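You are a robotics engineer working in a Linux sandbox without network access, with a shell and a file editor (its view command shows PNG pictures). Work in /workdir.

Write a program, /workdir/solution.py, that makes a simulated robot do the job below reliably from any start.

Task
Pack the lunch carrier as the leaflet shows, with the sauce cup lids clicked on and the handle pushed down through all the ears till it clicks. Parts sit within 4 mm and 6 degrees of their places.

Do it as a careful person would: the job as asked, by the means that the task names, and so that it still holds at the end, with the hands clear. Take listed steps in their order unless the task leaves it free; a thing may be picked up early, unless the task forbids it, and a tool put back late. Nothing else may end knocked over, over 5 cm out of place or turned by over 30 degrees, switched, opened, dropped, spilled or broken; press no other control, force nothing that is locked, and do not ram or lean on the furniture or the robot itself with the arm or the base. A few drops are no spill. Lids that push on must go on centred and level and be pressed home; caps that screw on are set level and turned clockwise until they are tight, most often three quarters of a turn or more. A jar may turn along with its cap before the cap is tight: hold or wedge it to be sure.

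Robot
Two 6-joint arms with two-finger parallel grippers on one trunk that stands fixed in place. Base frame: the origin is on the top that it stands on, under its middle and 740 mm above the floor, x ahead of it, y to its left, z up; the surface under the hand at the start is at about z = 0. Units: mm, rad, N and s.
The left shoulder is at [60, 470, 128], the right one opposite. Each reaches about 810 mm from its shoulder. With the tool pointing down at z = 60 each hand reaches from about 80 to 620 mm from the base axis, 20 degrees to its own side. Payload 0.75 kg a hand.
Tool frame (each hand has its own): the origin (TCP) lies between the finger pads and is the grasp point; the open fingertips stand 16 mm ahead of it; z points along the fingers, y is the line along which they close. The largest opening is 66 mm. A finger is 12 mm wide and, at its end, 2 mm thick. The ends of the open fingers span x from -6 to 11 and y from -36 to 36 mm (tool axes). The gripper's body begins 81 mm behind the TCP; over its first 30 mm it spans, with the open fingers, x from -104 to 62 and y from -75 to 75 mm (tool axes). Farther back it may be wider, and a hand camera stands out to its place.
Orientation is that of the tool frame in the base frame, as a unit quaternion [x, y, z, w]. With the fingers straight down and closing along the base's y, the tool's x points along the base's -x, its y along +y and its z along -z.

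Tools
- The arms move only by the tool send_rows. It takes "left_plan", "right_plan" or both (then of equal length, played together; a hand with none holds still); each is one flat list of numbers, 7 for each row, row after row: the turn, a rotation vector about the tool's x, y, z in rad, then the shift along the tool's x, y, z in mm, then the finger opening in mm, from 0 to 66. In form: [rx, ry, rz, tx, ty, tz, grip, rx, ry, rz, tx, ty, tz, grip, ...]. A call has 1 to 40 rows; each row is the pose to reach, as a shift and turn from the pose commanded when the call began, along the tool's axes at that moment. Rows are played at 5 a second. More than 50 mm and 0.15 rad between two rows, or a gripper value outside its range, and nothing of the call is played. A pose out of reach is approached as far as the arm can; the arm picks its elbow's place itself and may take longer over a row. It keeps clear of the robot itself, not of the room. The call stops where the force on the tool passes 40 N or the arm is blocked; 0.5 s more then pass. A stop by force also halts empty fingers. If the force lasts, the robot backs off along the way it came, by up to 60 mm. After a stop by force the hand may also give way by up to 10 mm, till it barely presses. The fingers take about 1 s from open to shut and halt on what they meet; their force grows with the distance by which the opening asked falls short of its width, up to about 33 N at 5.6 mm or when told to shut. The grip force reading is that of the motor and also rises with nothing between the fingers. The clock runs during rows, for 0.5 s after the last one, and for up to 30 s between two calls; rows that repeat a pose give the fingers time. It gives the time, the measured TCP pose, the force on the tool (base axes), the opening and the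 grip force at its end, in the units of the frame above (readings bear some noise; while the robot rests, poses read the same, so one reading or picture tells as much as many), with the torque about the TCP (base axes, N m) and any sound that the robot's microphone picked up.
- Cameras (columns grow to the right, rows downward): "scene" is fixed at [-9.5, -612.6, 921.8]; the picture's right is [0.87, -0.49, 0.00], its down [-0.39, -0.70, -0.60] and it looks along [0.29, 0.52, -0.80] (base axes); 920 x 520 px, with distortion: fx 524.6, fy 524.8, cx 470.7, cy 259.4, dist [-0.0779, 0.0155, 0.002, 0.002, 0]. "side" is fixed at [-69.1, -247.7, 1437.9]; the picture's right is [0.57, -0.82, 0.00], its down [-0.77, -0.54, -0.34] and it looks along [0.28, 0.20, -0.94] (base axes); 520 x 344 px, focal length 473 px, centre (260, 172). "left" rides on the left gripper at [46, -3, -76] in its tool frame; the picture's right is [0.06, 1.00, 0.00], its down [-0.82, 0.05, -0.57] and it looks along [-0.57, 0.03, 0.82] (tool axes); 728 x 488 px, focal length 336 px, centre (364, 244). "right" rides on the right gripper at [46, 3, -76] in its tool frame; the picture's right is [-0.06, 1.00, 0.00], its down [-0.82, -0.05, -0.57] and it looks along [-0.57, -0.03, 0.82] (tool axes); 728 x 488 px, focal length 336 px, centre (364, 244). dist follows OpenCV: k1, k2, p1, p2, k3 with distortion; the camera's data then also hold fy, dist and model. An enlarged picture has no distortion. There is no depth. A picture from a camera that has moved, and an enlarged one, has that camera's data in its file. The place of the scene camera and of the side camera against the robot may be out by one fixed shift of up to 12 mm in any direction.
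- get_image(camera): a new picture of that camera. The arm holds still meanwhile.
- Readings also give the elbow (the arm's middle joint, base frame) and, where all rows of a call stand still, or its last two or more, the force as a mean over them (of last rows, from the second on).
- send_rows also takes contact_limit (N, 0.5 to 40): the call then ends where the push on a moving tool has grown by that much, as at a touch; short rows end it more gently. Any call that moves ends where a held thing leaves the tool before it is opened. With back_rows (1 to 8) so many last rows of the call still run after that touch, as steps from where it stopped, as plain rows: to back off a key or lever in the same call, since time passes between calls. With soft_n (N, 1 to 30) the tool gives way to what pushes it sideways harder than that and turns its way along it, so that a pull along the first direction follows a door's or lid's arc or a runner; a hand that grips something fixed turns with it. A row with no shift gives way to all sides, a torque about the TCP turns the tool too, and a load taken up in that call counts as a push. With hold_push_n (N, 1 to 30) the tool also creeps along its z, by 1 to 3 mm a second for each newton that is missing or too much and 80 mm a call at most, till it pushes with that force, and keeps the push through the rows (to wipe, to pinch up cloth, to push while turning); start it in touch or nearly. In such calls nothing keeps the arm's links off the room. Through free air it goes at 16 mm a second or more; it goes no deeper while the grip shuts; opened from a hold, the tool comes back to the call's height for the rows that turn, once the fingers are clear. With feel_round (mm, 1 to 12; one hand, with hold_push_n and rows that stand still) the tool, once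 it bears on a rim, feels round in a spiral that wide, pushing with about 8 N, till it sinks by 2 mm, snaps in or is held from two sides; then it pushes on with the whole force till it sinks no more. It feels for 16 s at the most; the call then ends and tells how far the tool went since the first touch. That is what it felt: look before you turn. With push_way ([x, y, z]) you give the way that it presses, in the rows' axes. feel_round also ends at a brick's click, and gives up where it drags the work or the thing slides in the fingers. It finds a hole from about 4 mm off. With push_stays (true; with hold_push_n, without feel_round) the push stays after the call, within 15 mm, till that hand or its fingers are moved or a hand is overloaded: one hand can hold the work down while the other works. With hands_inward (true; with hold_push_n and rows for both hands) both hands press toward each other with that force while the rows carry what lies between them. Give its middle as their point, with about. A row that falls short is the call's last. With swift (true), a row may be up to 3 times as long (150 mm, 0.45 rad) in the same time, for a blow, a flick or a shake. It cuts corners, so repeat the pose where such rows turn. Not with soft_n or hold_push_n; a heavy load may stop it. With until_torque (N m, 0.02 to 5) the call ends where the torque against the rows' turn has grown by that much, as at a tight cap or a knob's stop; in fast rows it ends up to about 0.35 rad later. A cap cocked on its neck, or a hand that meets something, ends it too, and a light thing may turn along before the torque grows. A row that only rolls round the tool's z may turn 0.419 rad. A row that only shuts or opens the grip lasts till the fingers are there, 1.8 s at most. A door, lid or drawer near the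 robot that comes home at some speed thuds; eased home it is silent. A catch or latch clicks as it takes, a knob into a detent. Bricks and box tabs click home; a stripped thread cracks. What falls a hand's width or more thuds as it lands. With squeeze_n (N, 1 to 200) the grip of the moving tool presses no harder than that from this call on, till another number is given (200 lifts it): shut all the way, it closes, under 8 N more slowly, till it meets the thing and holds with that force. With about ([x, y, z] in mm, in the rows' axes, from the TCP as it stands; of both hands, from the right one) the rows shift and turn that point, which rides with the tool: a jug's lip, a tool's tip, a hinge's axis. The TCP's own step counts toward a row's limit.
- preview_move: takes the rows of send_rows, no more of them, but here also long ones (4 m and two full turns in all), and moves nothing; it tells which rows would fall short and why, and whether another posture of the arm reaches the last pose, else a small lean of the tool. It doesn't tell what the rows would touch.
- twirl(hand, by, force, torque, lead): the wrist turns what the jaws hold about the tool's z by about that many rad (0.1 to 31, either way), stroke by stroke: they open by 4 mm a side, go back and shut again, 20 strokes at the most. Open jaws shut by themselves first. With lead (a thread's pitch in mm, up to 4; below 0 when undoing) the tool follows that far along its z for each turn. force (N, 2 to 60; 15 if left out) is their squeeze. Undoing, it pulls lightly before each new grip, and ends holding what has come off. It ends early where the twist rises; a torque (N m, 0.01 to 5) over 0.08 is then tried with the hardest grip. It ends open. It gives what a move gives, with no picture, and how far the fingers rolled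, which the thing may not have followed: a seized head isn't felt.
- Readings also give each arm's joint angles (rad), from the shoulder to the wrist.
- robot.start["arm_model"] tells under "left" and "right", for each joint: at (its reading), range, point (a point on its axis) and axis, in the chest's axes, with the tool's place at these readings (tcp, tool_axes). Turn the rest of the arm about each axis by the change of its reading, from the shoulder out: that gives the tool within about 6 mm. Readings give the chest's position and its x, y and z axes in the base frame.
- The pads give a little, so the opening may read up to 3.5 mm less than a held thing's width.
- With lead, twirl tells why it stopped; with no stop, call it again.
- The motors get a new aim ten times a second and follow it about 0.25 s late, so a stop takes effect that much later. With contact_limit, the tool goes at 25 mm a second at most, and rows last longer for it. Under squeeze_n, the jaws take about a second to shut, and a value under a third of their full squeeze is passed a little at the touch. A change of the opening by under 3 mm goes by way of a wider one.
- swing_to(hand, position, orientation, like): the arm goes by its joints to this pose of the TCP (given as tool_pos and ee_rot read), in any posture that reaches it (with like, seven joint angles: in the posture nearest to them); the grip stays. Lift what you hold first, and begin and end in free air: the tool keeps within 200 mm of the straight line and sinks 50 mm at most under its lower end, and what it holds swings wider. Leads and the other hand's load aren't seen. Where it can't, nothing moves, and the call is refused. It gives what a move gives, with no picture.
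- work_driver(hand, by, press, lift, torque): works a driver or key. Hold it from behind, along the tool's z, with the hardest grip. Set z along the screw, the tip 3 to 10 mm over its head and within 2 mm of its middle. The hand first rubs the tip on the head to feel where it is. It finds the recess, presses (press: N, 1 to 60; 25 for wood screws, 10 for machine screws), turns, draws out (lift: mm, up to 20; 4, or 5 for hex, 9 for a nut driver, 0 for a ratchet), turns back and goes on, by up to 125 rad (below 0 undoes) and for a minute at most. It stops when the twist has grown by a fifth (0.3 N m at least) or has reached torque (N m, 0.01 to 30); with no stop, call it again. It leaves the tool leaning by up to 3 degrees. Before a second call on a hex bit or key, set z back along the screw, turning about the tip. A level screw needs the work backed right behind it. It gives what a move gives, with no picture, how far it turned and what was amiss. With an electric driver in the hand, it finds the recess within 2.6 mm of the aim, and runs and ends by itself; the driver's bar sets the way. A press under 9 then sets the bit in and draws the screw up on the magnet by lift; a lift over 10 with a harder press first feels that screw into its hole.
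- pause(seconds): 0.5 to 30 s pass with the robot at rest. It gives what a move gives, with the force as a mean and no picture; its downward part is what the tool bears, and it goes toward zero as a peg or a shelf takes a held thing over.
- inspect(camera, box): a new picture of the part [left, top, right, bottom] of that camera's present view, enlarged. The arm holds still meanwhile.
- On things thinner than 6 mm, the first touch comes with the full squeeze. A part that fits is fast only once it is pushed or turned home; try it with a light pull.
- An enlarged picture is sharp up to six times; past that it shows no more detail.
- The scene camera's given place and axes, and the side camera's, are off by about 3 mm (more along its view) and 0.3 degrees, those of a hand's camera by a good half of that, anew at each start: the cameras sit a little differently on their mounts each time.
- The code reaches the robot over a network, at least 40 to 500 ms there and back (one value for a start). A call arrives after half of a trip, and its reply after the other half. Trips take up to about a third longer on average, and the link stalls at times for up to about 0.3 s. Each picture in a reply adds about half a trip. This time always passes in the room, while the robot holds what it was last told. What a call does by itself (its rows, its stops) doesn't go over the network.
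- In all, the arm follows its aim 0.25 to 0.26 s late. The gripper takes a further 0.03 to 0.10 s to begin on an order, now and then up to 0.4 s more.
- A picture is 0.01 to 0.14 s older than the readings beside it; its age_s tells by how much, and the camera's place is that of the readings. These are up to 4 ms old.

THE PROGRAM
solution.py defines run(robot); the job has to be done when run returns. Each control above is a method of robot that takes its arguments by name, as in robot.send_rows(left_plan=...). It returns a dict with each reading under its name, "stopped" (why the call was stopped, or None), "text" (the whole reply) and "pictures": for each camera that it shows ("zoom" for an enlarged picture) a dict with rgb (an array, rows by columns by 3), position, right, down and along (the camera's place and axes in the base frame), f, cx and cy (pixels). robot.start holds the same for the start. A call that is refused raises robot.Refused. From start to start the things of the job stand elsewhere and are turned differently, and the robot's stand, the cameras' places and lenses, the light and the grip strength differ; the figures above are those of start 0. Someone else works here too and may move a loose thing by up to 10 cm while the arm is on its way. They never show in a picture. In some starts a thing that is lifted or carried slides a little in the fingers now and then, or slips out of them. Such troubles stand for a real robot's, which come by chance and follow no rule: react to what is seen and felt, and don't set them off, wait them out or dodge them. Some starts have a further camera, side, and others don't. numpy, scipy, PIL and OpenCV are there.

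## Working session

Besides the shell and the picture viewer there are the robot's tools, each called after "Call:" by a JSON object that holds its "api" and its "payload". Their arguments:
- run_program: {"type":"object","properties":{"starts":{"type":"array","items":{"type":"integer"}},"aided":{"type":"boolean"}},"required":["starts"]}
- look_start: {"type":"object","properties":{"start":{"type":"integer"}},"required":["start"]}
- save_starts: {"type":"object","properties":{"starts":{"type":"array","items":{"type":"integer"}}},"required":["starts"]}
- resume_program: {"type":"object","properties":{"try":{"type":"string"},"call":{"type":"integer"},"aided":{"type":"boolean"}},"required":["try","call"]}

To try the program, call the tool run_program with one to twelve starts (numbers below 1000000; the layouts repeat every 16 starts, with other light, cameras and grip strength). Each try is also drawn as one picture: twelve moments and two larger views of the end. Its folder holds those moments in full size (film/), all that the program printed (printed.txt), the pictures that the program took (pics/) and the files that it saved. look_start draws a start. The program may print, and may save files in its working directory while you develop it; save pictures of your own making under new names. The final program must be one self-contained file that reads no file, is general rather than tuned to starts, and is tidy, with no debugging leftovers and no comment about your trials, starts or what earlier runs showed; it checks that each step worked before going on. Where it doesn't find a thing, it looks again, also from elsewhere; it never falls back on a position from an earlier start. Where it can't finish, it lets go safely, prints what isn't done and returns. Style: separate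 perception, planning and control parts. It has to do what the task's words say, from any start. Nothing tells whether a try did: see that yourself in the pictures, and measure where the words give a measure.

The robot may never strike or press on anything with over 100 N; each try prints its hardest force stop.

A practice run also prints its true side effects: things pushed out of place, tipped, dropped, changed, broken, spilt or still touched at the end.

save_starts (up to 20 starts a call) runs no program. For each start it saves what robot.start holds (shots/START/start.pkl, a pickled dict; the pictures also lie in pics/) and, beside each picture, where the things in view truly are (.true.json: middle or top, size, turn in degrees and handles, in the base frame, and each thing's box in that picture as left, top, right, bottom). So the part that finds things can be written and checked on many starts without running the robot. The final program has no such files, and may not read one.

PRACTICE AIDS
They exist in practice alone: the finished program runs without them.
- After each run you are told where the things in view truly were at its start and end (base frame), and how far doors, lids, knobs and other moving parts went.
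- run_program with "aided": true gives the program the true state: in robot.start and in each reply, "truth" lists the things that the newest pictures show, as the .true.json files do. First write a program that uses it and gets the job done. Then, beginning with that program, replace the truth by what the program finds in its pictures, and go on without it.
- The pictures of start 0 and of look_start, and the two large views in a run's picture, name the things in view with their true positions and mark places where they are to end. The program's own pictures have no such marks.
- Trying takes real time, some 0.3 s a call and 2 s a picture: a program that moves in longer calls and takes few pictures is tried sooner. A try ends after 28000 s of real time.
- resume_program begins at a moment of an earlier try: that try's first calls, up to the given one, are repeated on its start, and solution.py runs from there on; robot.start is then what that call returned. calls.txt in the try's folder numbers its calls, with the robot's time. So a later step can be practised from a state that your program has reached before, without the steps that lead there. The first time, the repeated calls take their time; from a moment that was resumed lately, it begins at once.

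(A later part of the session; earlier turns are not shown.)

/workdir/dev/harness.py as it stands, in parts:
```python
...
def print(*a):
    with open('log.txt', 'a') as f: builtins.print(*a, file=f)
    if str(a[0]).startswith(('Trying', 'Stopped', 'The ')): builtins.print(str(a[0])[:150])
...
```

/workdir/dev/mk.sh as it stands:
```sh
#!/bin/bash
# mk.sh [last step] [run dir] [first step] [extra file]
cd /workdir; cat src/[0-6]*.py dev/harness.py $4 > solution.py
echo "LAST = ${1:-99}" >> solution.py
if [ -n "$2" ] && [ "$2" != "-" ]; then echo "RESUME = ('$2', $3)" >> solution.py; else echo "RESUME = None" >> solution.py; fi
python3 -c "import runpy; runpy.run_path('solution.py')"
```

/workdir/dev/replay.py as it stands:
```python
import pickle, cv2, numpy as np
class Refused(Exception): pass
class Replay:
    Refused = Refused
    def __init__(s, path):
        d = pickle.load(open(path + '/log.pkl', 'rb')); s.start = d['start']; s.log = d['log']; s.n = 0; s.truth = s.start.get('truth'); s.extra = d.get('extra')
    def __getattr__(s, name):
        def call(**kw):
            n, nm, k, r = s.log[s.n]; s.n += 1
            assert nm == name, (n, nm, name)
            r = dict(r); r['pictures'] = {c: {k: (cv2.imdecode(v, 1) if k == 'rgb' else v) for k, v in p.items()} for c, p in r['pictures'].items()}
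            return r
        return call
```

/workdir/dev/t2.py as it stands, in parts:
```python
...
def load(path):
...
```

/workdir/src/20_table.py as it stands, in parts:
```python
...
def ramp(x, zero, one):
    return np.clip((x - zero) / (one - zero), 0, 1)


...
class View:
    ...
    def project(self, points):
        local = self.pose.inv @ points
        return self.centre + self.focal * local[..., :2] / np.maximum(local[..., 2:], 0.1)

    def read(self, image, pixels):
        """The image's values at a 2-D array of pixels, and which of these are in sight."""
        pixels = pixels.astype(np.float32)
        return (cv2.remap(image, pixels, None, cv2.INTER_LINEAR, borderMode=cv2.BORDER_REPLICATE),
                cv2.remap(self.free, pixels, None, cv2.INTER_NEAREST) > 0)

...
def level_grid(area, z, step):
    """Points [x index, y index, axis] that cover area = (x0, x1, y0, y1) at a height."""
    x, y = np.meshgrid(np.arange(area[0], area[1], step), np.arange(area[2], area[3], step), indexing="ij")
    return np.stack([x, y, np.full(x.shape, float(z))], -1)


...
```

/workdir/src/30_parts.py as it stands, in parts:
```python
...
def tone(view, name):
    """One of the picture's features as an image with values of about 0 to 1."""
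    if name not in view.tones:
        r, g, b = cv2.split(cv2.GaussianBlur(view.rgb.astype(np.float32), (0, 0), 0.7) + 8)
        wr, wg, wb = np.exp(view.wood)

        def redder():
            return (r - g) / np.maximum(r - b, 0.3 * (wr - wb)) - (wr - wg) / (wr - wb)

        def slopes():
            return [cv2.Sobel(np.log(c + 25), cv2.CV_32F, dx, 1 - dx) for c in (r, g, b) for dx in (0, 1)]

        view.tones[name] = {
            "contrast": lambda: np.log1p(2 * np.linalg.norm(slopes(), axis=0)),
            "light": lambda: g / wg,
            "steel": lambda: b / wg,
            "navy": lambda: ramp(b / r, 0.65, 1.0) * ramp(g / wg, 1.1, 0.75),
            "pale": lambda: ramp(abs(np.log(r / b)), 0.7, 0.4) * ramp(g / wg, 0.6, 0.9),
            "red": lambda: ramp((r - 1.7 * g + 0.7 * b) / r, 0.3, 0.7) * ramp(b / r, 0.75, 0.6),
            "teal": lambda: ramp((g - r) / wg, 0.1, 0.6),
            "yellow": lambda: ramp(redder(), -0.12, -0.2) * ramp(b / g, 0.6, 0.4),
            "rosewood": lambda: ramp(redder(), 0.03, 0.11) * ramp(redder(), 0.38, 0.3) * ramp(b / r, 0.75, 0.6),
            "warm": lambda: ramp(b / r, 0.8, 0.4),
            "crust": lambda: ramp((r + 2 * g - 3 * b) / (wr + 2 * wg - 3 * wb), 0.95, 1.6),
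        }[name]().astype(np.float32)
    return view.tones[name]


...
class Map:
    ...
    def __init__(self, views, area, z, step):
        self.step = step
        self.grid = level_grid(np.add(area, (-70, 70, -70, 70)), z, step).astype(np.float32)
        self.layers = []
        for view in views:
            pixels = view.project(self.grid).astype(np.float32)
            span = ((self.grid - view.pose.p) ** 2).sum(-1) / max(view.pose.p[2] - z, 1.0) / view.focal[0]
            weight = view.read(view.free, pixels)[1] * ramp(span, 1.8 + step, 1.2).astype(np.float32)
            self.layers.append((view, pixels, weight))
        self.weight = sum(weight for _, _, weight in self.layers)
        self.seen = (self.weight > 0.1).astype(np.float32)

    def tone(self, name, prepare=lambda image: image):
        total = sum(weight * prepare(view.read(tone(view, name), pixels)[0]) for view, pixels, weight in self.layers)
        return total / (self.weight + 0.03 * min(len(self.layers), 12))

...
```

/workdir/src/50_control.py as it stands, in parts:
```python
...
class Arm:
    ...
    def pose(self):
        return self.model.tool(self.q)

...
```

View /workdir/runs/026_start52/film.png

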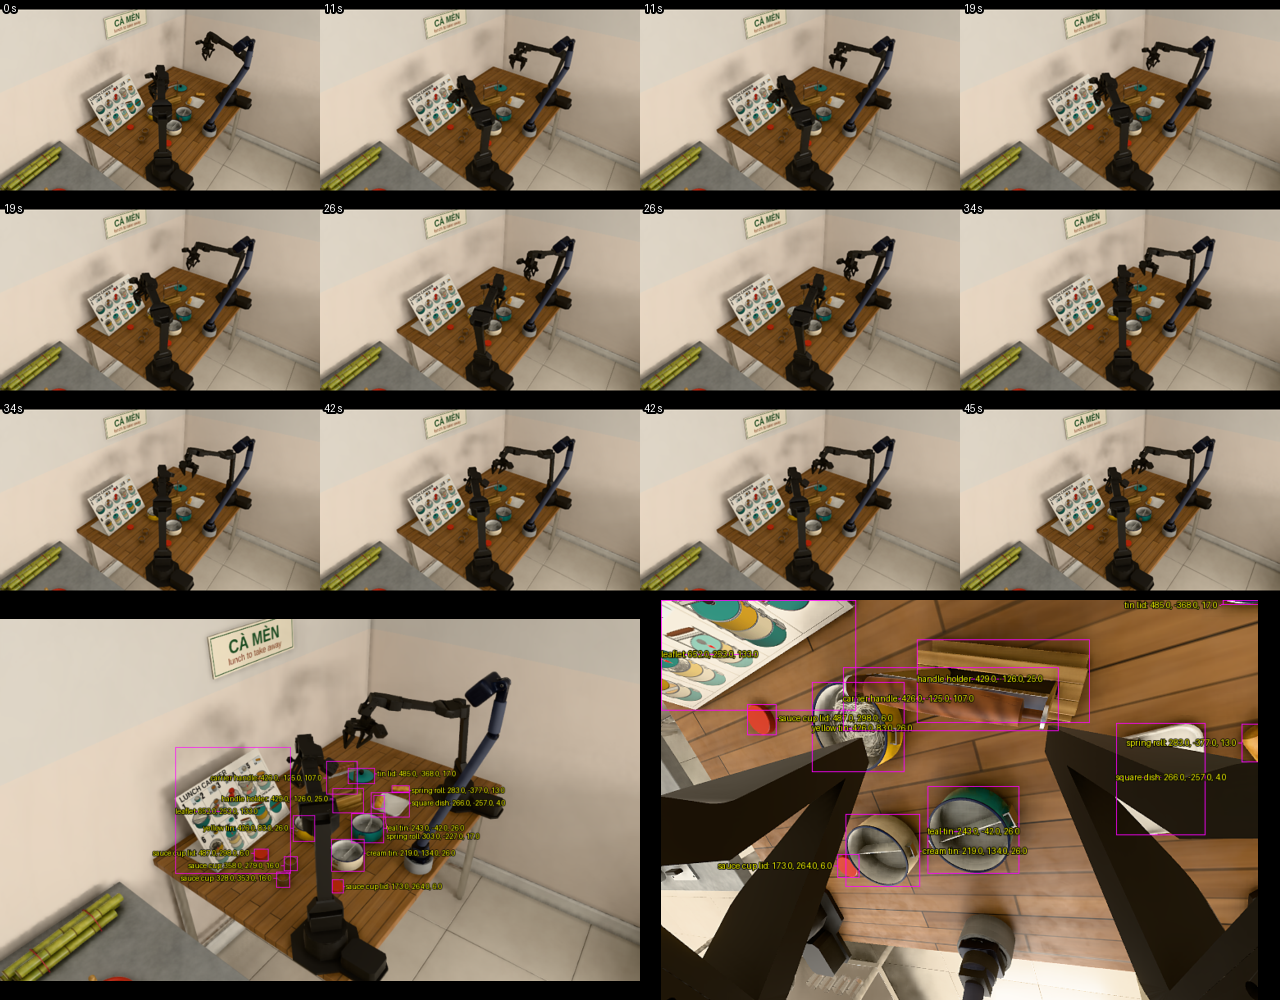

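```bash
cd /workdir && cat dev/replay.py; echo ------; cat dev/harness.py; echo ------; cat dev/sol.py; ls runs/025_start41 | head -20; ps aux --sort=-rss | head -8 | cut -c1-200
```

```text
import pickle, cv2, numpy as np
class Refused(Exception): pass
class Replay:
    Refused = Refused
        d = pickle.load(open(path + '/log.pkl', 'rb')); s.start = d['start']; s.log = d['log']; s.n = 0; s.truth = s.start.get('truth'); s.extra = d.get('extra')
    def __getattr__(s, name):
        def call(**kw):
            n, nm, k, r = s.log[s.n]; s.n += 1
            assert nm == name, (n, nm, name)
            r = dict(r); r['pictures'] = {c: {k: (cv2.imdecode(v, 1) if k == 'rgb' else v) for k, v in p.items()} for c, p in r['pictures'].items()}
            return r
        return call
------
import pickle, time, traceback, os, io
np.set_printoptions(suppress=True, linewidth=200, precision=1)
import builtins
def print(*a):
    with open('log.txt', 'a') as f: builtins.print(*a, file=f)
    if str(a[0]).startswith(('Trying', 'Stopped', 'The ')): builtins.print(str(a[0])[:150])
class Spy:
    def __init__(s, robot):
        s._r = robot; s.start = robot.start; s.Refused = robot.Refused; s.n = 0; s.log = []; s.truth = robot.start.get('truth'); s.t = 0; s.last = None
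    def __getattr__(s, name):
        f = getattr(s._r, name)
        def call(**kw):
            s.n += 1
            r = f(**kw); d = dict(r); d.pop('pictures', None)
            s.log.append((s.n, name, kw, d)); s.t = r.get('time', s.t)
            if 'time' in r: s.last = r
            if r.get('pictures') and r.get('truth'): s.truth = r['truth']
            odd = [l for l in r['text'].split('\n') if l and not l.startswith(('time', 'left_', 'right_', 'chest', 'left joints', 'right joints', 'truth'))]
            if odd and not r.get('pictures'): print('   #%d' % s.n, ' | '.join(odd)[:300])
            return r
        return call
SPY = None; VIEWS = []; FITS = []
def P(p): return '%s yaw %.1f tilt %s' % (p.p, np.degrees(p.yaw), np.degrees(p.R[:2, 2]))
def view_id(v):
    if not hasattr(v.tones, 'ident') and '_id' not in v.tones:
        v.tones['_id'] = len(VIEWS)
        VIEWS.append(dict(rgb=cv2.imencode('.png', v.rgb)[1].ravel(), f=v.focal, c=v.centre, p=v.pose.p, R=v.pose.R, free=cv2.imencode('.png', v.free)[1].ravel(), wood=v.wood, n=SPY.n, truth=SPY.truth))
    return v.tones['_id']
_fit = fit_outline
def fit_outline(shape, pose, views, spread, *a, **k):
    out = _fit(shape, pose, views, spread, *a, **k)
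    FITS.append(dict(shape=(type(shape).__name__, dict(shape.__dict__)), pose=(pose.p, pose.R), out=(out[0].p, out[0].R), views=[(view_id(v), v.pose.p, v.pose.R) for v in views], spread=spread, a=a, k=k, share=out[1], n=SPY.n))
    d = pose.twist_to(out[0])
    if len(views) < 8: print('   fit%d %s v%d share %.2f moved %s %s -> %s' % (len(FITS) - 1, type(shape).__name__, len(views), out[1], d[:3], np.degrees(d[3:]), out[0].p))
    return out
def traced(cls, name, after):
    f = getattr(cls, name)
    def g(self, *a, **k):
        r = f(self, *a, **k); after(self, r, *a, **k); return r
    setattr(cls, name, g)
def held(arm):
    if not arm.held: return ''
    tr = ' '.join('%s%s/%d/%d' % (t['name'][:2], [int(c) for c in t['centre']], t['yaw'], t['tilt']) for t in (SPY.last.get('truth') or []) if t['name'].endswith('tin') or t['name'] == 'carrier handle') if 'handle' in arm.held.name else ''
    return ' held ' + P(arm.held.place.inv @ arm.pose @ arm.held.grip) + ' F %s ' % SPY.last[arm.side + '_wrist_force'] + tr
traced(Arm, 'go', lambda s, r, *g, **k: print('   go #%d miss %s%s' % (SPY.n, s.miss(g[-1]), held(s))))
traced(Arm, 'grip', lambda s, r, *a, **k: print('   grip #%d %s width %.1f force %.1f' % (SPY.n, s.side, s.width, SPY.last[s.side + '_grip_force'])))
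traced(Arm, 'press', lambda s, r, *a, **k: print('   press #%d %.0f %s' % (SPY.n, a[0], held(s))))
_adapt = Arm.adapt; ADAPT = []
def adapt(s, goal, way, before):
    ADAPT.append(dict(n=SPY.n, side=s.side, goal=goal, way=way, before=before, q=s.q, aim=s.aim, load=s.load, surprise=s.surprise.copy(), held=s.held and s.held.name)); _adapt(s, goal, way, before)
Arm.adapt = adapt
_learn = Calibration.learn; LEARN = []
def learn(s, q, cam, cov):
    d = s.expect_camera(q)[0].twist_to(cam); LEARN.append((s.chain.shoulder[1] > 0, q, cam.p, cam.R, cov, d, SPY.n)); _learn(s, q, cam, cov)
Calibration.learn = learn
class Pk(pickle.Pickler):
    def persistent_id(s, o):
        if isinstance(o, Spy): return 'robot'
        if isinstance(o, type) and globals().get(o.__name__) is o and o.__module__ == Pose.__module__: return o.__name__
class Un(pickle.Unpickler):
    def persistent_load(s, i): return SPY if i == 'robot' else G[i]
G = dict(globals())
def report(job):
    tr = SPY.truth or []
    base = [t for t in tr if t['name'] == job.scene.top.name]
    if base:
        B = Pose.flat(base[0]['centre'][:2] + [0], np.radians(base[0]['yaw']))
        print('  TRUE', '; '.join('%s %s yaw %.0f tilt %s' % (t['name'], B.inv @ t['centre'], np.degrees(wrap(np.radians(t['yaw']) - B.yaw, np.pi)), t.get('tilt')) for t in tr if np.hypot(*(B.inv @ t['centre'])[:2]) < 70))
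    B = job.scene.top.pose.raised(-job.scene.top.pose.p[2])
    print('  SEEN', '; '.join('%s %s yaw %.1f' % (p.name, (B.inv @ p.pose).p, np.degrees(wrap(p.pose.yaw - B.yaw, np.pi))) for p in job.scene.parts if p.packed))
_advance = Job.advance; _run = run
class Enough(BaseException): pass
def advance(job):
    job.count = i = getattr(job, 'count', -1) + 1
    for a in job.arms:
        if a.view: a.view.tones = {}
    Pk(open('state%d.pkl' % SPY.n, 'wb')).dump((job, SPY.n))
    todo = job.scene.to_do(); k = job.scene.in_order.index(todo[0]) + 1 if todo else 0
    what = 'recover' if job.troubled else 'survey' if job.scene.missing() else '%d %s' % (k, todo[0].name)
    if k > LAST and what[0].isdigit(): raise Enough
    print('STEP %s after call %d t=%.0f cpu %.0f' % (what, SPY.n, SPY.t, time.process_time())); STEPS.append(what.split()[0][:3])
    _advance(job)
    if job.scene.top.pose: report(job)
Job.advance = advance; STEPS = []
def trouble_init(s, *a):
    Exception.__init__(s, *a); print('   TROUBLE', a, [f.name for f in traceback.extract_stack()[-7:-1]])
Trouble.__init__ = trouble_init
_work = Job.work
def work(job):
    try: _work(job)
    except Exception: print(traceback.format_exc()); raise
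Job.work = work
def run(robot):
    global SPY, Job
    SPY = Spy(robot); t0 = time.time()
    try:
        if RESUME:
            job, SPY.n = Un(open('/workdir/runs/%s/state%d.pkl' % RESUME, 'rb')).load()
            Job.__init__ = lambda s, r: s.__dict__.update(job.__dict__)
        _run(SPY)
    except Enough: pass
    finally:
        builtins.print(' '.join(STEPS), '| calls', SPY.n, 'real', int(time.time() - t0))
        pickle.dump(dict(log=SPY.log, views=VIEWS, fits=FITS, learn=LEARN, adapt=ADAPT), open('log.pkl', 'wb'))
import sys
------
"""Packs the lunch carrier in the leaflet's order with two soft, roughly calibrated arms.

The seams of the table top serve as a ruler: every hand picture is registered to them, which
calibrates the arms as they work. Each part is looked at before it is gripped, in the hand and
after it is set down, and a step is repeated where it did not work.

Parts: geometry, perception, planning, control, the job. Units: mm, rad, N.
"""
import cv2
import numpy as np
from scipy.spatial.transform import Rotation

# The table and the gripper.
PLANK = 45.0
TABLE_AREA = (-60, 800, -750, 650)
WORK_AREA = (-20, 660, -620, 620)
TIP = 16.0
OPEN = 66.0
FINGER_SECTIONS = [(16, (-1.5, 8.5), (0, 2)), (0, (-7, 12), (1.4, 10)), (-16, (-13, 15.5), (2.8, 17.5)),
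                   (-36, (-20, 21), (4.5, 26.5)), (-48, (-25, 30), (6, 29.5)), (-62, (-25, 30), (7, 31))]

# ======================================================================================
# Geometry
# ======================================================================================

UP = np.array([0.0, 0.0, 1.0])


class Trouble(Exception):
    """A step did not work."""


def rot(vector):
    return Rotation.from_rotvec(vector).as_matrix()


def rotvec(matrix):
    return Rotation.from_matrix(matrix).as_rotvec()


def unit(v):
    return v / np.maximum(np.linalg.norm(v, axis=-1, keepdims=True), 1e-9)


def wrap(x, period=2 * np.pi):
    return (x + period / 2) % period - period / 2


def heading(angle):
    return np.stack([np.cos(angle), np.sin(angle), 0.0 * angle], -1)


class Pose:
    """A rigid transform."""

    def __init__(self, p=(0, 0, 0), R=np.eye(3)):
        self.p = np.array(p, float)
        self.R = np.array(R, float)

    @staticmethod
    def flat(p, yaw=0.0):
        return Pose(p, rot(UP * yaw))

    def __matmul__(self, other):
        if isinstance(other, Pose):
            return Pose(self.p + self.R @ other.p, self.R @ other.R)
        return np.asarray(other, float) @ self.R.T + self.p

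    @property
    def inv(self):
        return Pose(-self.p @ self.R, self.R.T)

    @property
    def yaw(self):
        return np.arctan2(self.R[1, 0], self.R[0, 0])

    @property
    def tilt(self):
        return np.arccos(np.clip(self.R[2, 2], -1, 1))

    def raised(self, height):
        return Pose(self.p + UP * height, self.R)

    def moved(self, twist):
        """Shifted by twist[:3] and turned about its own origin by twist[3:], in world axes."""
        return Pose(self.p + twist[:3], rot(twist[3:]) @ self.R)

    def twist_to(self, other):
        return np.r_[other.p - self.p, rotvec(other.R @ self.R.T)]


def gap(a, b):
    """Distance of two poses seen from above."""
    return float(np.hypot(*(a.p - b.p)[:2]))


def robust_solve(residuals, x, prior, scales):
    """Least squares that ignores outliers; prior is the information matrix about x = 0.

    Gives the solution and the information that the residuals hold about it."""
    x = np.array(x, float)
    for scale in scales:
        r = residuals(x)
        J = np.stack([(residuals(x + d) - r) / 1e-5 for d in 1e-5 * np.eye(len(x))], 1)
        weighted = J.T / (scale * (1 + (r / scale) ** 2 / 4)) ** 2
        info = weighted @ J
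        x -= np.linalg.solve(info + prior, weighted @ r + prior @ x)
    return x, info


class Chain:
    """The nominal kinematics of one arm."""

    JOINTS = [0, 1, 3, 4, 5, 6]

    def __init__(self, model, chest):
        self.at = np.array(model["at"])[self.JOINTS]
        self.limits = np.array(model["range"])[self.JOINTS]
        self.points = np.array(model["point"])[self.JOINTS] + chest
        self.axes = unit(np.array(model["axis"])[self.JOINTS])
        self.home = Pose(np.add(model["tcp"], chest), rot(rotvec(np.transpose(model["tool_axes"]))))
        self.shoulder = self.points[1]

    def frames(self, q):
        """The tool's pose, and a point and the direction of each joint's axis."""
        link, points, axes = Pose(), [], []
        for point, axis, turn in zip(self.points, self.axes, rot(self.axes * (q - self.at)[:, None])):
            points.append(link @ point)
            axes.append(link.R @ axis)
            link = link @ Pose(point - turn @ point, turn)
        return link @ self.home, np.array(points), np.array(axes)

    def tool(self, q):
        return self.frames(q)[0]

    def jacobian(self, q):
        tool, points, axes = self.frames(q)
        return tool, np.vstack([np.cross(axes, tool.p - points).T, axes.T])

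    def weight_torques(self, q):
        """Rough torques of the arm's own weight in N m."""
        tool, points, axes = self.frames(q)
        centres = np.array([points[0], 0.3 * points[1] + 0.7 * points[2], (points[2] + points[3]) / 2,
                            (points[3] + points[4]) / 2, tool @ (0, 0, -160), tool @ (-10, 0, -100)])
        newtons = np.triu(np.tile([0.0, 7.8, 3.1, 4.0, 1.2, 5.9], (6, 1)))
        levers = newtons @ centres - newtons.sum(1)[:, None] * points
        return (axes * np.cross(UP, levers)).sum(1) / 1000

    def solve(self, pose, q):
        """Joint angles near q that reach the pose, or None."""
        q = np.array(q, float)
        for _ in range(25):
            tool, J = self.jacobian(q)
            step = np.linalg.lstsq(J, tool.twist_to(pose), rcond=None)[0]
            size = np.abs(step).max()
            q += step * min(1.0, 0.5 / max(size, 1e-9))
            if size < 1e-4:
                return q
        return None

    def posture(self, pose):
        """Joint angles with the elbow up and the wrist unflipped that reach the pose, or None."""
        wrist = pose @ (self.home.inv @ self.points[4]) - self.shoulder
        if np.linalg.norm(wrist) > np.linalg.norm(np.diff(self.points[[1, 2, 4]], axis=0), axis=1).sum() - 8:
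            return None
        at_home = self.points[4] - self.shoulder
        swing = np.arctan2(wrist[1], wrist[0]) - np.arctan2(at_home[1], at_home[0])
        q = np.array([self.at[0] + swing * self.axes[0, 2], 0.0, 1.7, 0.0, 1.3, 0.0])
        tool, _, axes = self.frames(q)
        q[5] = np.arctan2(axes[5] @ np.cross(tool.R[:, 0], pose.R[:, 0]), tool.R[:, 0] @ pose.R[:, 0])
        q = self.solve(pose, q)
        return None if q is None or self.margin(wrap(q)) < 0.05 else wrap(q)

    def margin(self, q):
        return min((q - self.limits[:, 0]).min(), (self.limits[:, 1] - q).min())


class Calibration:
    """Where an arm's tool and camera truly are, learnt from registered pictures.

    Unknowns, six each: joint offsets, joint sag, the camera's mount and the arm's foot."""

    SPREAD = np.r_[0.015, 0.015, 0.015, 0.05, 0.05, 0.05, 1e-6, 0.001, 0.001, 0.01, 0.01, 0.01,
                   1.7, 1.7, 1.7, 0.003, 0.003, 0.003, 10, 10, 4, 0.008, 0.008, 0.008]
    NOISE = np.diag(np.r_[[0.15] * 3, [0.0005] * 3] ** 2)

    def __init__(self, chain, mount):
        self.chain = chain
        self.given_mount = mount
        self.x = np.zeros(24)
        self.covariance = np.diag(self.SPREAD ** 2)
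        self.fixes = []

    def _foot(self, x):
        return Pose(self.chain.points[0]).moved(x[18:]) @ Pose(-self.chain.points[0])

    def _bend(self, q, x):
        return x[:6] + x[6:12] * self.chain.weight_torques(q)

    def mount(self, x=None):
        return self.given_mount.moved((self.x if x is None else x)[12:18])

    def tool(self, q, x=None):
        x = self.x if x is None else x
        return self._foot(x) @ self.chain.tool(q + self._bend(q, x))

    def joints(self, pose, near=None):
        """The joint readings at which the tool truly has this pose, or None."""
        local = self._foot(self.x).inv @ pose
        q = self.chain.posture(local) if near is None else self.chain.solve(local, near + self.x[:6])
        return None if q is None else q - self._bend(q - self.x[:6], self.x)

    def _camera_and_slope(self, q):
        camera = self.tool(q) @ self.mount()
        tried = [self.x + d for d in np.diag(self.SPREAD * 1e-3)]
        slope = np.stack([camera.twist_to(self.tool(q, x) @ self.mount(x)) for x in tried], 1)
        return camera, slope / (self.SPREAD * 1e-3)

    def expect_camera(self, q):
        """The camera's pose and its covariance."""
        camera, slope = self._camera_and_slope(q)
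< truncated lines 342-431 >
...et_level(camera, directions, z=0.0):
    rays = directions @ camera.R.T
    return camera.p + rays * (z - camera.p[2]) / np.minimum(rays[..., 2:], -1e-3)


def level_grid(area, z, step):
    """Points [x index, y index, axis] that cover area = (x0, x1, y0, y1) at a height."""
    x, y = np.meshgrid(np.arange(area[0], area[1], step), np.arange(area[2], area[3], step), indexing="ij")
    return np.stack([x, y, np.full(x.shape, float(z))], -1)


def top_view(view, image, area, z, step, coarsest):
    """The image as seen from straight above, where a pixel spans less than coarsest mm.

    Gives the grid, the values and where they are valid, or None if nothing is in sight."""
    def sample(grid):
        values, seen = view.read(image, view.project(grid))
        span = ((grid - view.pose.p) ** 2).sum(-1) / max(view.pose.p[2] - z, 1.0) / view.focal[0]
        return grid, values, seen & (span < coarsest)

    grid, _, seen = sample(level_grid(area, z, 10.0))
    if seen.sum() < 9:
        return None
    low, high = grid[seen].min(0) - 10, grid[seen].max(0) + 10
    return sample(level_grid((low[0], high[0], low[1], high[1]), z, step))


def find_seams(view):
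    """Camera rays to the dark lines along and across the planks; also notes the wood's colour."""
    nothing = [np.zeros((0, 3))] * 2
    top = top_view(view, cv2.GaussianBlur(view.rgb.astype(np.float32), (0, 0), 0.6), TABLE_AREA, 0, 1.0, 3.5)
    if top is None:
        return nothing
    grid, image, seen = top
    log = np.log(image + 8)
    smooth = cv2.GaussianBlur(log, (0, 0), 1.5)
    warm, yellow = smooth[..., 0] - smooth[..., 1], smooth[..., 1] - smooth[..., 2]
    brown = seen & (warm > 0.27) & (warm < 0.7) & (yellow > 0.35) & (yellow < 1.35) & (image[..., 0] > 45)
    if brown.sum() < 1500:
        return nothing
    wood = view.wood = np.median(smooth[brown], 0)
    bare = (seen & (abs(warm - wood[0] + wood[1]) < 0.13) & (abs(yellow - wood[1] + wood[2]) < 0.35)
            & (smooth[..., 0] > wood[0] - 0.9))
    bare = cv2.erode(bare.astype(np.uint8), np.ones((9, 9), np.uint8), borderValue=0) > 0
    grey = cv2.GaussianBlur(log[..., :2].mean(-1), (0, 0), 1.4)
    rays = []
    for axis, blur in enumerate([(3, 0.1), (0.1, 3)]):
        line = cv2.GaussianBlur(grey, (0, 0), sigmaX=blur[0], sigmaY=blur[1])
        curve = np.roll(line, 1, axis) + np.roll(line, -1, axis) - 2 * line
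        depth = np.minimum(np.roll(line, 4, axis), np.roll(line, -4, axis)) - line
        after, before = np.roll(curve, -1, axis), np.roll(curve, 1, axis)
        peak = bare & (curve > after) & (curve >= before) & (depth > 0.045)
        points = grid[peak]
        points[:, axis] += 0.5 * (after - before)[peak] / (2 * curve - after - before)[peak]
        rays.append(unit(view.pose.inv @ points))
    return rays


def thinned(rows, count):
    return rows[np.linspace(0, len(rows) - 1, count).astype(int)] if len(rows) > count else rows


def off_nearest(x, marks):
    if len(marks) == 0:
        return np.full(x.shape, 1e3)
    return x - marks[np.abs(x[..., None] - marks).argmin(-1)]


class Table:
    """The seams between the planks, mapped from enlarged pictures of one fixed camera."""

    def __init__(self, views):
        rays = [find_seams(view) for view in views]
        along, across = (np.vstack([r[i] for r in rays]) for i in (0, 1))
        if len(along) < 500:
            raise Trouble("the seams of the table are not to be seen")
        given = views[0].pose
        middle = np.array([300.0, 0.0, 0.0])
        few = thinned(along, 4000)

        def camera(x):
            return Pose(middle + rot(x[2:]) @ (given.p - middle) * (1 + x[1]), rot(x[2:]) @ given.R)

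        def rhythm(x):
            return np.exp(2j * np.pi * meet_level(camera(x), few)[:, 0] / PLANK).mean()

        tried = np.arange(-0.05, 0.051, 0.005)
        x = max((np.array([0, scale, 0, 0, yaw]) for scale in tried for yaw in tried), key=lambda x: abs(rhythm(x)))
        x[0] = np.angle(rhythm(x)) * PLANK / (2 * np.pi)
        x, _ = robust_solve(lambda x: wrap(meet_level(camera(x), few)[:, 0] - x[0], PLANK), x,
                            1e-6 * np.eye(5), [3, 3, 2, 1, 1, 1])
        self.camera = camera(x)
        for view in views:
            view.pose = self.camera
        self.seams = x[0] + PLANK * np.arange(-3, 20)
        xs = meet_level(self.camera, along)[:, 0]
        for i, seam in enumerate(self.seams):
            near = xs[abs(xs - seam) < 1.5]
            if len(near) > 60:
                self.seams[i] = np.median(near)
        self.ends, self.end_planks = np.zeros(0), []
        self._add_ends(meet_level(self.camera, across))

    def _add_ends(self, points):
        """Notes the rows of plank ends among these points, and which planks end there."""
        for _ in range(12):
            points = points[abs(off_nearest(points[:, 1], self.ends)) > 6]
            if len(points) < 50:
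                return
            ys = np.sort(points[:, 1])
            y = ys[np.argmax(np.searchsorted(ys, ys + 0.7) - np.searchsorted(ys, ys - 0.7))]
            row = abs(points[:, 1] - y) < 0.9
            planks = np.flatnonzero(np.bincount(np.searchsorted(self.seams, points[row, 0])) > 22)
            if len(planks) >= 2 and np.ptp(planks) >= 2:
                self.ends = np.r_[self.ends, np.median(points[row, 1])]
                self.end_planks.append(planks)
            points = points[~row]

    def _search(self, start, along, across, covariance):
        """A coarse camera pose for an arm that is not calibrated yet."""
        steps = np.radians(np.arange(-10, 10.1, 1.25))
        turns = np.stack(np.meshgrid(steps, steps, steps), -1).reshape(-1, 3)
        shifts = turns @ np.linalg.solve(covariance[3:, 3:], covariance[3:, :3])
        rays = np.einsum("nij,kj->nki", rot(turns), thinned(along, 250) @ start.R.T)
        reach = -rays[..., 0] / rays[..., 2]
        prior, best = np.linalg.inv(covariance + np.diag(np.r_[[9.0] * 3, [1e-4] * 3])), (-np.inf, None)
        for dz in (-16, -8, 0, 8, 16):
            places = start.p + shifts + UP * dz
            rhythm = np.exp(2j * np.pi * (places[:, :1] + reach * places[:, 2:] - self.seams[10]) / PLANK).mean(1)
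            twists = np.c_[places - start.p, turns]
            twists[:, 0] -= np.angle(rhythm) * PLANK / (2 * np.pi)
            scores = abs(rhythm) - 0.002 * ((twists @ prior) * twists).sum(1)
            if scores.max() > best[0]:
                best = scores.max(), twists[scores.argmax()]
        x, _ = robust_solve(lambda x: self._misses(start.moved(x), along, across[:0]), best[1], prior,
                            [3, 3, 2, 1, 0.5, 0.3])
        points = meet_level(start.moved(x), across)

        def support(shift):
            planks = np.searchsorted(self.seams, points[:, 0] + shift[0])
            hits = sum(((abs(points[:, 1] + shift[1] - y) < 1.2) * (0.3 + np.isin(planks, there))).sum()
                       for y, there in zip(self.ends, self.end_planks))
            return hits - 1.5 * (x + shift) @ prior @ (x + shift)

        return x + max((np.array([dx, dy, 0, 0, 0, 0]) for dx in (-PLANK, 0, PLANK)
                        for dy in np.arange(-45.0, 45.0)), key=support)

    def _misses(self, camera, along, across):
        points = meet_level(camera, np.vstack([along, across]))
        misses = np.r_[off_nearest(points[:len(along), 0], self.seams), off_nearest(points[len(along):, 1], self.ends)]
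        return misses / np.hypot(1, ((points - camera.p) ** 2).sum(1) / camera.p[2] / 480)

    def register(self, view, covariance):
        """Corrects the view's pose by the seams in it. Gives its new covariance, or None."""
        start = view.pose
        along, across = find_seams(view)
        if len(along) < 200:
            return None
        along, across = thinned(along, 700), thinned(across, 200)
        unsure = np.trace(covariance[3:, 3:]) > 0.012 ** 2 or np.trace(covariance[:3, :3]) > 4 ** 2
        for coarse in [True] if unsure else [False, True]:
            x = self._search(start, along, across, covariance) if coarse else np.zeros(6)
            loose = np.linalg.inv(9 * covariance)
            x, info = robust_solve(lambda x: self._misses(start.moved(x), along, across), x, loose,
                                   [2, 2, 1, 1, 0.5, 0.3, 0.2, 0.15, 0.15])
            if np.mean(abs(self._misses(start.moved(x), along, across[:0])) < 0.3) > 0.55:
                view.pose = start.moved(x)
                return np.linalg.inv(info / 10 + loose)
        return None


# ======================================================================================
# Control
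# ======================================================================================

class Slipped(Trouble):
    """The held part left the fingers."""


class Arm:
    """Moves one soft arm to true poses, allowing for its joints' sag and friction."""

    STIFFNESS = np.array([43.0, 265.0, 227.0, 78.0, 37.0, 10.0])

    def __init__(self, robot, side):
        self.robot, self.side = robot, side
        start = robot.start
        self.chain = Chain(start["arm_model"][side], np.array(start["chest position"]))
        self.outward = np.sign(self.chain.shoulder[1])
        self.model = Calibration(self.chain, self.chain.home.inv @ View(start["pictures"][side]).given)
        self.opening = OPEN
        self.load = 0.0
        self.heard = ""
        self.take(start)
        self.aim = self.q - self._lag(self.q, np.zeros(6))

    def take(self, reply):
        """Joins the pose and joint readings of a reply into one set of joint angles."""
        q = np.array(reply[self.side + "_joint angles"])[Chain.JOINTS]
        read = Pose(reply[self.side + "_tool_pos"], Rotation.from_quat(reply[self.side + "_ee_rot"]).as_matrix())
        tool, J = self.chain.jacobian(q)
        gain = J.T / np.r_[[0.1] * 3, [0.001] * 3] ** 2
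        self.q = q + np.linalg.solve(gain @ J + np.eye(6) / 0.0006 ** 2, gain @ tool.twist_to(read))
        self.width = reply[self.side + "_width"]

    @property
    def pose(self):
        return self.model.tool(self.q)

    def _give(self, q, newtons, point=None):
        """How far the joints give way under a downward force at a point."""
        tool, points, axes = self.chain.frames(q)
        levers = (tool.p if point is None else point) - points
        return newtons * (axes * np.cross(UP, levers)).sum(1) / 1000 / self.STIFFNESS

    def _lag(self, q, way):
        """Where the joints come to rest against their aim after moving this way (-1 to 1 each)."""
        friction = np.array([5.0, 4.5 + 1.3 * abs(self.chain.weight_torques(q)[1]), 7.5, 2.0, 1.5, 4.0]) / 1000
        sag = np.array([0, 1, 1, 0, 0, 0]) * (0.004 + friction)
        return sag - way * friction + self._give(q, self.load)

    def aims_for(self, path):
        """The aims that lead the joints through a list of joint angles."""
        aims, q, lag = [], self.q, self.q - self.aim
        for goal in path:
            share = np.clip(abs(goal - q) / 0.025, 0, 1)
            lag = lag + share * (self._lag(goal, np.sign(goal - q)) - lag)
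            aims.append(goal - lag)
            q = goal
        return aims

    def rows_for(self, aims):
        """Rows from the present aim through these, each as (aim, opening), short enough to be played."""
        rows, last = [], self.aim
        for aim in aims:
            twist = self.chain.tool(last).twist_to(self.chain.tool(aim))
            count = 1 + int(max(np.linalg.norm(twist[:3]) / 45, np.linalg.norm(twist[3:]) / 0.14))
            rows += [(last + (aim - last) * (i + 1) / count, self.opening) for i in range(count)]
            last = aim
        return rows

    def plan(self, rows):
        origin = self.chain.tool(self.aim).inv
        steps = [(origin @ self.chain.tool(aim), opening) for aim, opening in rows]
        return [float(v) for step, opening in steps for v in (*rotvec(step.R), *step.p, opening)]

    def line(self, goal, step=20.0):
        """Joint angles along the straight way to a pose."""
        start = self.pose
        twist = start.twist_to(goal)
        count = 1 + int(max(np.linalg.norm(twist[:3]) / step, np.linalg.norm(twist[3:]) / 0.12))
        path = [self.q]
        for i in range(count):
            path.append(self.model.joints(start.moved(twist * (i + 1) / count), path[-1]))
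            if path[-1] is None:
                raise Trouble(f"the {self.side} arm does not reach that far")
        return path[1:]

    def follow(self, path):
        play({self: self.rows_for(self.aims_for(path))})

    def look(self, table, picture=None):
        """A picture of the hand's camera with its true pose, which also refines the calibration."""
        view = View(picture or self.robot.get_image(camera=self.side)["pictures"][self.side])
        q = self.chain.solve(view.given @ self.model.given_mount.inv, self.q)
        self.q = self.q if q is None else q
        view.pose, covariance = self.model.expect_camera(self.q)
        view.hide_fingers(self.pose, self.width)
        covariance = table.register(view, covariance)
        if covariance is not None:
            self.model.learn(self.q, view.pose, covariance)
        view.tool = view.pose @ self.model.mount().inv
        return view


def play(rows):
    """Plays rows for one or both arms together; rows maps each arm to its list."""
    length = max(len(own) for own in rows.values())
    rows = {arm: own + own[-1:] * (length - len(own)) for arm, own in rows.items()}
    robot = next(iter(rows)).robot
    for first in range(0, length, 40):
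        part = {arm: own[first:first + 40] for arm, own in rows.items()}
        reply = robot.send_rows(**{arm.side + "_plan": arm.plan(own) for arm, own in part.items()})
        for arm, own in part.items():
            arm.take(reply)
            arm.aim = own[-1][0]
        if reply["stopped"]:
            raise Trouble(reply["stopped"])

calls.txt
film
film.png
log.pkl
log.txt
pics
printed.txt
solution.py
state0.pkl
state125.pkl
state176.pkl
state203.pkl
state232.pkl
state263.pkl
state292.pkl
state324.pkl
state33.pkl
state355.pkl
state64.pkl
state94.pkl
USER       PID %CPU %MEM    VSZ   RSS TTY      STAT START   TIME COMMAND
root         1  0.5  0.3  66252 13996 ?        S<Ll 00:17   2:27 /process_api --firecracker-init --addr 0.0.0.0:2024 --max-ws-buffer-size 32768 --block-local-connections --log-vsock-port 5002 --contro
agent    18781  0.0  0.1   7112  4236 ?        R    07:12   0:00 ps aux --sort=-rss
agent      443  0.0  0.0   6028  3472 ?        Ss   00:17   0:00 bash /dev/fd/3
agent    18783  0.0  0.0   7696  3368 ?        S    07:12   0:00 cut -c1-200
agent    18782  0.0  0.0   7696  3240 ?        S    07:12   0:00 head -8
agent    18773  0.0  0.0   6028  3236 ?        S    07:12   0:00 bash /dev/fd/3
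```

Call:
{"api": "save_starts", "payload": {"starts": [41,43,52]}}

```text
shots/41: start.pkl, pics/000_scene.true.json, pics/000_right.true.json, pics/000_left.true.json, pics/000_side.true.json
shots/43: start.pkl, pics/000_scene.true.json, pics/000_right.true.json, pics/000_left.true.json, pics/000_side.true.json
shots/52: start.pkl, pics/000_scene.true.json, pics/000_right.true.json, pics/000_left.true.json, pics/000_side.true.json
```

```bash
cd /workdir && cat runs/025_start41/pics/001_zoom.json; echo; cat runs/025_start41/pics/006_left.json; echo; ls runs/025_start41/pics/*.png | wc -l; grep -c "get_image\|inspect" runs/025_start41/calls.txt; python3 -c "
import pickle,cv2
d=pickle.load(open('runs/025_start41/log.pkl','rb'))
print(d['log'][0][:3], list(d['log'][0][3]), d['log'][0][3]['text'][:600])
print(cv2.imread('runs/025_start41/pics/001_zoom.png').shape)"; python3 -c "
import resource,runpy
runpy.run_path('/workdir/solution.py'); print('import only MB',resource.getrusage(0).ru_maxrss/1024)"
```

```text
{"position": [-235.7, -710.7, 1222.2], "right": [0.784, -0.6208, 0.0], "down": [-0.4777, -0.6033, -0.6386], "along": [0.3965, 0.5007, -0.7695], "f": 1593.6, "cx": 158.0, "cy": -121.4, "age_s": 0.094}
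{"position": [321.2, 399.2, 375.5], "right": [-0.0583, 0.9983, 0.0035], "down": [0.8264, 0.0462, 0.5612], "along": [0.5601, 0.0355, -0.8277], "f": 335.9, "cx": 364.0, "cy": 244.0, "age_s": 0.029}
127
123
(1, 'inspect', {'camera': 'scene', 'box': [408, 310, 779, 520]}) ['stopped', 'text', '2.40 times; it has an f, cx and cy of its own', 'truth'] 2.40 times; it has an f, cx and cy of its own
(518, 920, 3)
import only MB 89.9375
```

```bash
cd /workdir && python3 - <<'E'
def sub(path,a,b):
    s=open(path).read(); assert s.count(a)==1,(path,a,s.count(a)); open(path,'w').write(s.replace(a,b))
PT='src/30_parts.py'
sub(PT,'''    """One of the picture's features as an image with values of about 0 to 1."""
    if name not in view.tones:
''','''    """One of the picture's features as an image with values of about 0 to 1; the newest two are kept."""
    if name not in view.tones:
        for old in list(view.tones)[:-1]:
            del view.tones[old]
''')
sub(PT,'''        self.step = step
        self.grid = level_grid(np.add(area, (-70, 70, -70, 70)), z, step).astype(np.float32)
        self.layers = []
        for view in views:
            pixels = view.project(self.grid).astype(np.float32)
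            span = ((self.grid - view.pose.p) ** 2).sum(-1) / max(view.pose.p[2] - z, 1.0) / view.focal[0]
            weight = view.read(view.free, pixels)[1] * ramp(span, 1.8 + step, 1.2).astype(np.float32)
            self.layers.append((view, pixels, weight))
        self.weight = sum(weight for _, _, weight in self.layers)
        self.seen = (self.weight > 0.1).astype(np.float32)
''','''        self.views, self.z, self.step = views, z, step
        self.grid = level_grid(np.add(area, (-70, 70, -70, 70)), z, step).astype(np.float32)
        self.weight = sum(weight for _, _, weight in self.layers())
        self.seen = (self.weight > 0.1).astype(np.float32)

    def layers(self):
        """Each picture with the pixels and weights of the map's cells, one at a time to save memory."""
        for view in self.views:
            pixels = view.project(self.grid).astype(np.float32)
            span = ((self.grid - view.pose.p) ** 2).sum(-1) / max(view.pose.p[2] - self.z, 1.0) / view.focal[0]
            yield view, pixels, view.read(view.free, pixels)[1] * ramp(span, 1.8 + self.step, 1.2).astype(np.float32)
''')
sub(PT,"for view, pixels, weight in self.layers)","for view, pixels, weight in self.layers())")
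E
cat src/*.py > /tmp/new.py; awk 'length>120' /tmp/new.py; python3 dev/mem.py /tmp/new.py 025_start41 41 & python3 dev/mem.py /tmp/new.py 025_start43 43; wait
```

```text
diverged at 37 right_plan
calls 37 of 395 worst difference 19.218959058761527 cpu 3
first [(6, 176, 222), (8, 176, 222), (13, 176, 223)]
peak 223 at 13 | later: rss median/max 188.0 192 peak 192
Stopped: object of type 'method' has no len(). Not done: teal tin, sauce cup, sauce cup, sauce cup lid, sauce cup lid, cream tin, spring roll, spring roll, yellow tin, tin lid, carrier handle.
calls 39 of 409 worst difference 221.34975425551164 cpu 4
first [(4, 132, 203), (6, 113, 189), (8, 162, 190), (11, 116, 192), (13, 117, 193)]
peak 203 at 4 | later: rss median/max 191.0 191 peak 191
```

```bash
cd /workdir && sed -i 's/min(len(self.layers), 12)/min(len(self.views), 12)/' src/30_parts.py && grep -n "layers" src/*.py | cut -c1-150; cat src/*.py > /tmp/new.py; python3 dev/mem.py /tmp/new.py 025_start41 41 & python3 dev/mem.py /tmp/new.py 025_start43 43; wait
```

```text
src/30_parts.py:131:        self.weight = sum(weight for _, _, weight in self.layers())
src/30_parts.py:134:    def layers(self):
src/30_parts.py:142:        total = sum(weight * prepare(view.read(tone(view, name), pixels)[0]) for view, pixels, weight in self.layers())
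Trying again: stopped in row 14 (left hand): the held thing left the tool; the commanded pose is now the measured one
calls 395 of 395 worst difference 0 cpu 25
first [(4, 112, 213), (6, 161, 189), (8, 115, 191), (13, 118, 194), (33, 252, 320)]
peak 320 at 33 | later: rss median/max 252.0 252 peak 260
calls 409 of 409 worst difference 0 cpu 27
first [(4, 132, 204), (6, 114, 189), (8, 163, 191), (11, 116, 192), (13, 118, 193), (33, 241, 312)]
peak 312 at 33 | later: rss median/max 241.0 241 peak 255
```

```bash
cd /workdir && python3 - <<'E'
s=open('/tmp/new.py').read()
a='''            pixels = view.project(self.grid).astype(np.float32)
            span = ((self.grid - view.pose.p) ** 2).sum(-1) / max(view.pose.p[2] - self.z, 1.0) / view.focal[0]
'''
b='''            pixels = np.vstack([view.project(strip).astype(np.float32) for strip in strips])
            span = np.vstack([((strip - view.pose.p) ** 2).sum(-1) for strip in strips])
            span = span / max(view.pose.p[2] - self.z, 1.0) / view.focal[0]
'''
assert a in s
s=s.replace(a,b).replace('''save memory."""
''','''save memory."""
        strips = np.array_split(self.grid, 16)
''')
open('/tmp/new2.py','w').write(s)
E
python3 dev/mem.py /tmp/new2.py 025_start41 41 & python3 dev/mem.py /tmp/new2.py 025_start43 43; wait; grep -c "STEP survey" runs/02[45]*/log.txt | grep -v ":1$"
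```

```text
Trying again: stopped in row 14 (left hand): the held thing left the tool; the commanded pose is now the measured one
calls 395 of 395 worst difference 0 cpu 26
first [(6, 175, 222), (8, 176, 222), (13, 176, 222), (33, 236, 272)]
peak 272 at 33 | later: rss median/max 236.0 236 peak 256
calls 409 of 409 worst difference 0 cpu 28
first [(4, 132, 203), (6, 114, 189), (8, 163, 191), (11, 116, 192), (13, 118, 194), (33, 243, 271)]
peak 271 at 33 | later: rss median/max 243.0 250 peak 256
runs/024_start28/log.txt:2
runs/024_start35/log.txt:2
runs/024_start37/log.txt:3
runs/024_start38/log.txt:2
runs/025_start44/log.txt:2
```

Call:
{"api": "save_starts", "payload": {"starts": [37,44]}}

```text
shots/37: start.pkl, pics/000_scene.true.json, pics/000_right.true.json, pics/000_left.true.json, pics/000_side.true.json
shots/44: start.pkl, pics/000_scene.true.json, pics/000_right.true.json, pics/000_left.true.json, pics/000_side.true.json
```

```bash
cd /workdir && python3 - <<'E'
p='src/30_parts.py'
s=open(p).read()
a='''            pixels = view.project(self.grid).astype(np.float32)
            span = ((self.grid - view.pose.p) ** 2).sum(-1) / max(view.pose.p[2] - self.z, 1.0) / view.focal[0]
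'''
b='''            pixels = np.vstack([view.project(strip).astype(np.float32) for strip in strips])
            span = np.vstack([((strip - view.pose.p) ** 2).sum(-1) for strip in strips])
            span = span / max(view.pose.p[2] - self.z, 1.0) / view.focal[0]
'''
assert a in s
s=s.replace(a,b).replace('''save memory."""
''','''save memory."""
        strips = np.array_split(self.grid, 16)
''')
open(p,'w').write(s)
E
cat src/*.py > solution.py; cmp solution.py /tmp/new2.py && echo same; awk 'length>120' solution.py; ls runs/026_start49; cat runs/026_start49/printed.txt; grep -v "send_rows$\|pause$\|get_image$\|inspect$" runs/026_start49/calls.txt | head
```

```text
same
calls.txt
film
film.png
pics
printed.txt
solution.py
Trying again: stopped in row 6 (right hand): the held thing left the tool; the commanded pose is now the measured one
```

View /workdir/runs/026_start53/film.png

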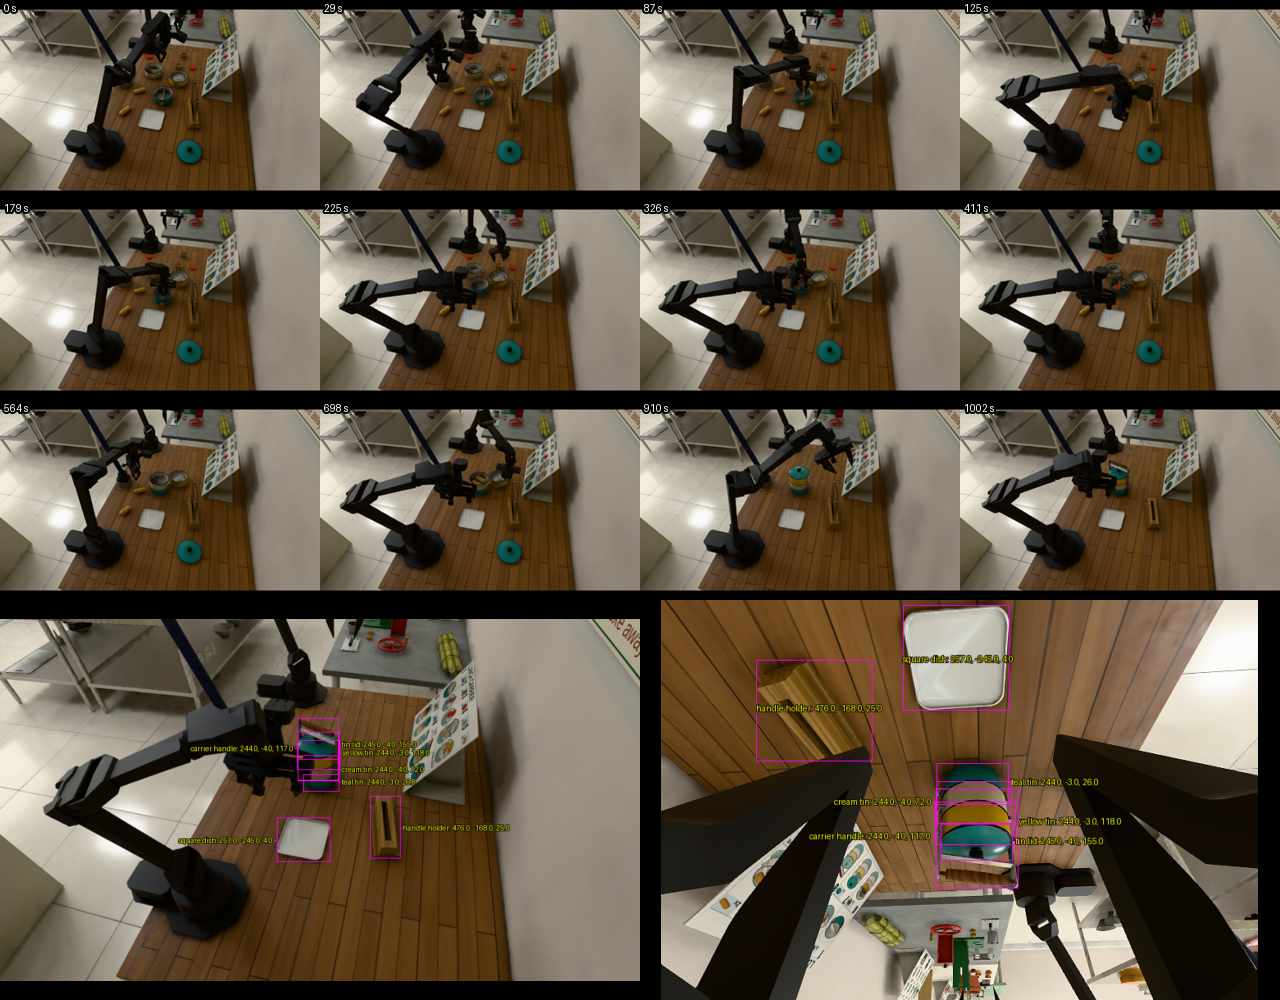

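```bash
cd /workdir && cp solution.py /tmp/final_candidate.py && sed -i "s/if not hasattr(v.tones, 'ident') and '_id' not in v.tones:/key = zlib.crc32(np.ascontiguousarray(v.rgb[::7, ::7]))\n    if key not in IDS:/; s/v.tones\['_id'\] = len(VIEWS)/IDS[key] = len(VIEWS)/; s/return v.tones\['_id'\]/return IDS[key]/; s/^SPY = None; VIEWS/import zlib; IDS = {}; SPY = None; VIEWS/" dev/harness.py && dev/mk.sh && grep -n "IDS" dev/harness.py | cut -c1-100
```

```text
22:import zlib; IDS = {}; SPY = None; VIEWS = []; FITS = []
26:    if key not in IDS:
27:        IDS[key] = len(VIEWS)
29:    return IDS[key]
```

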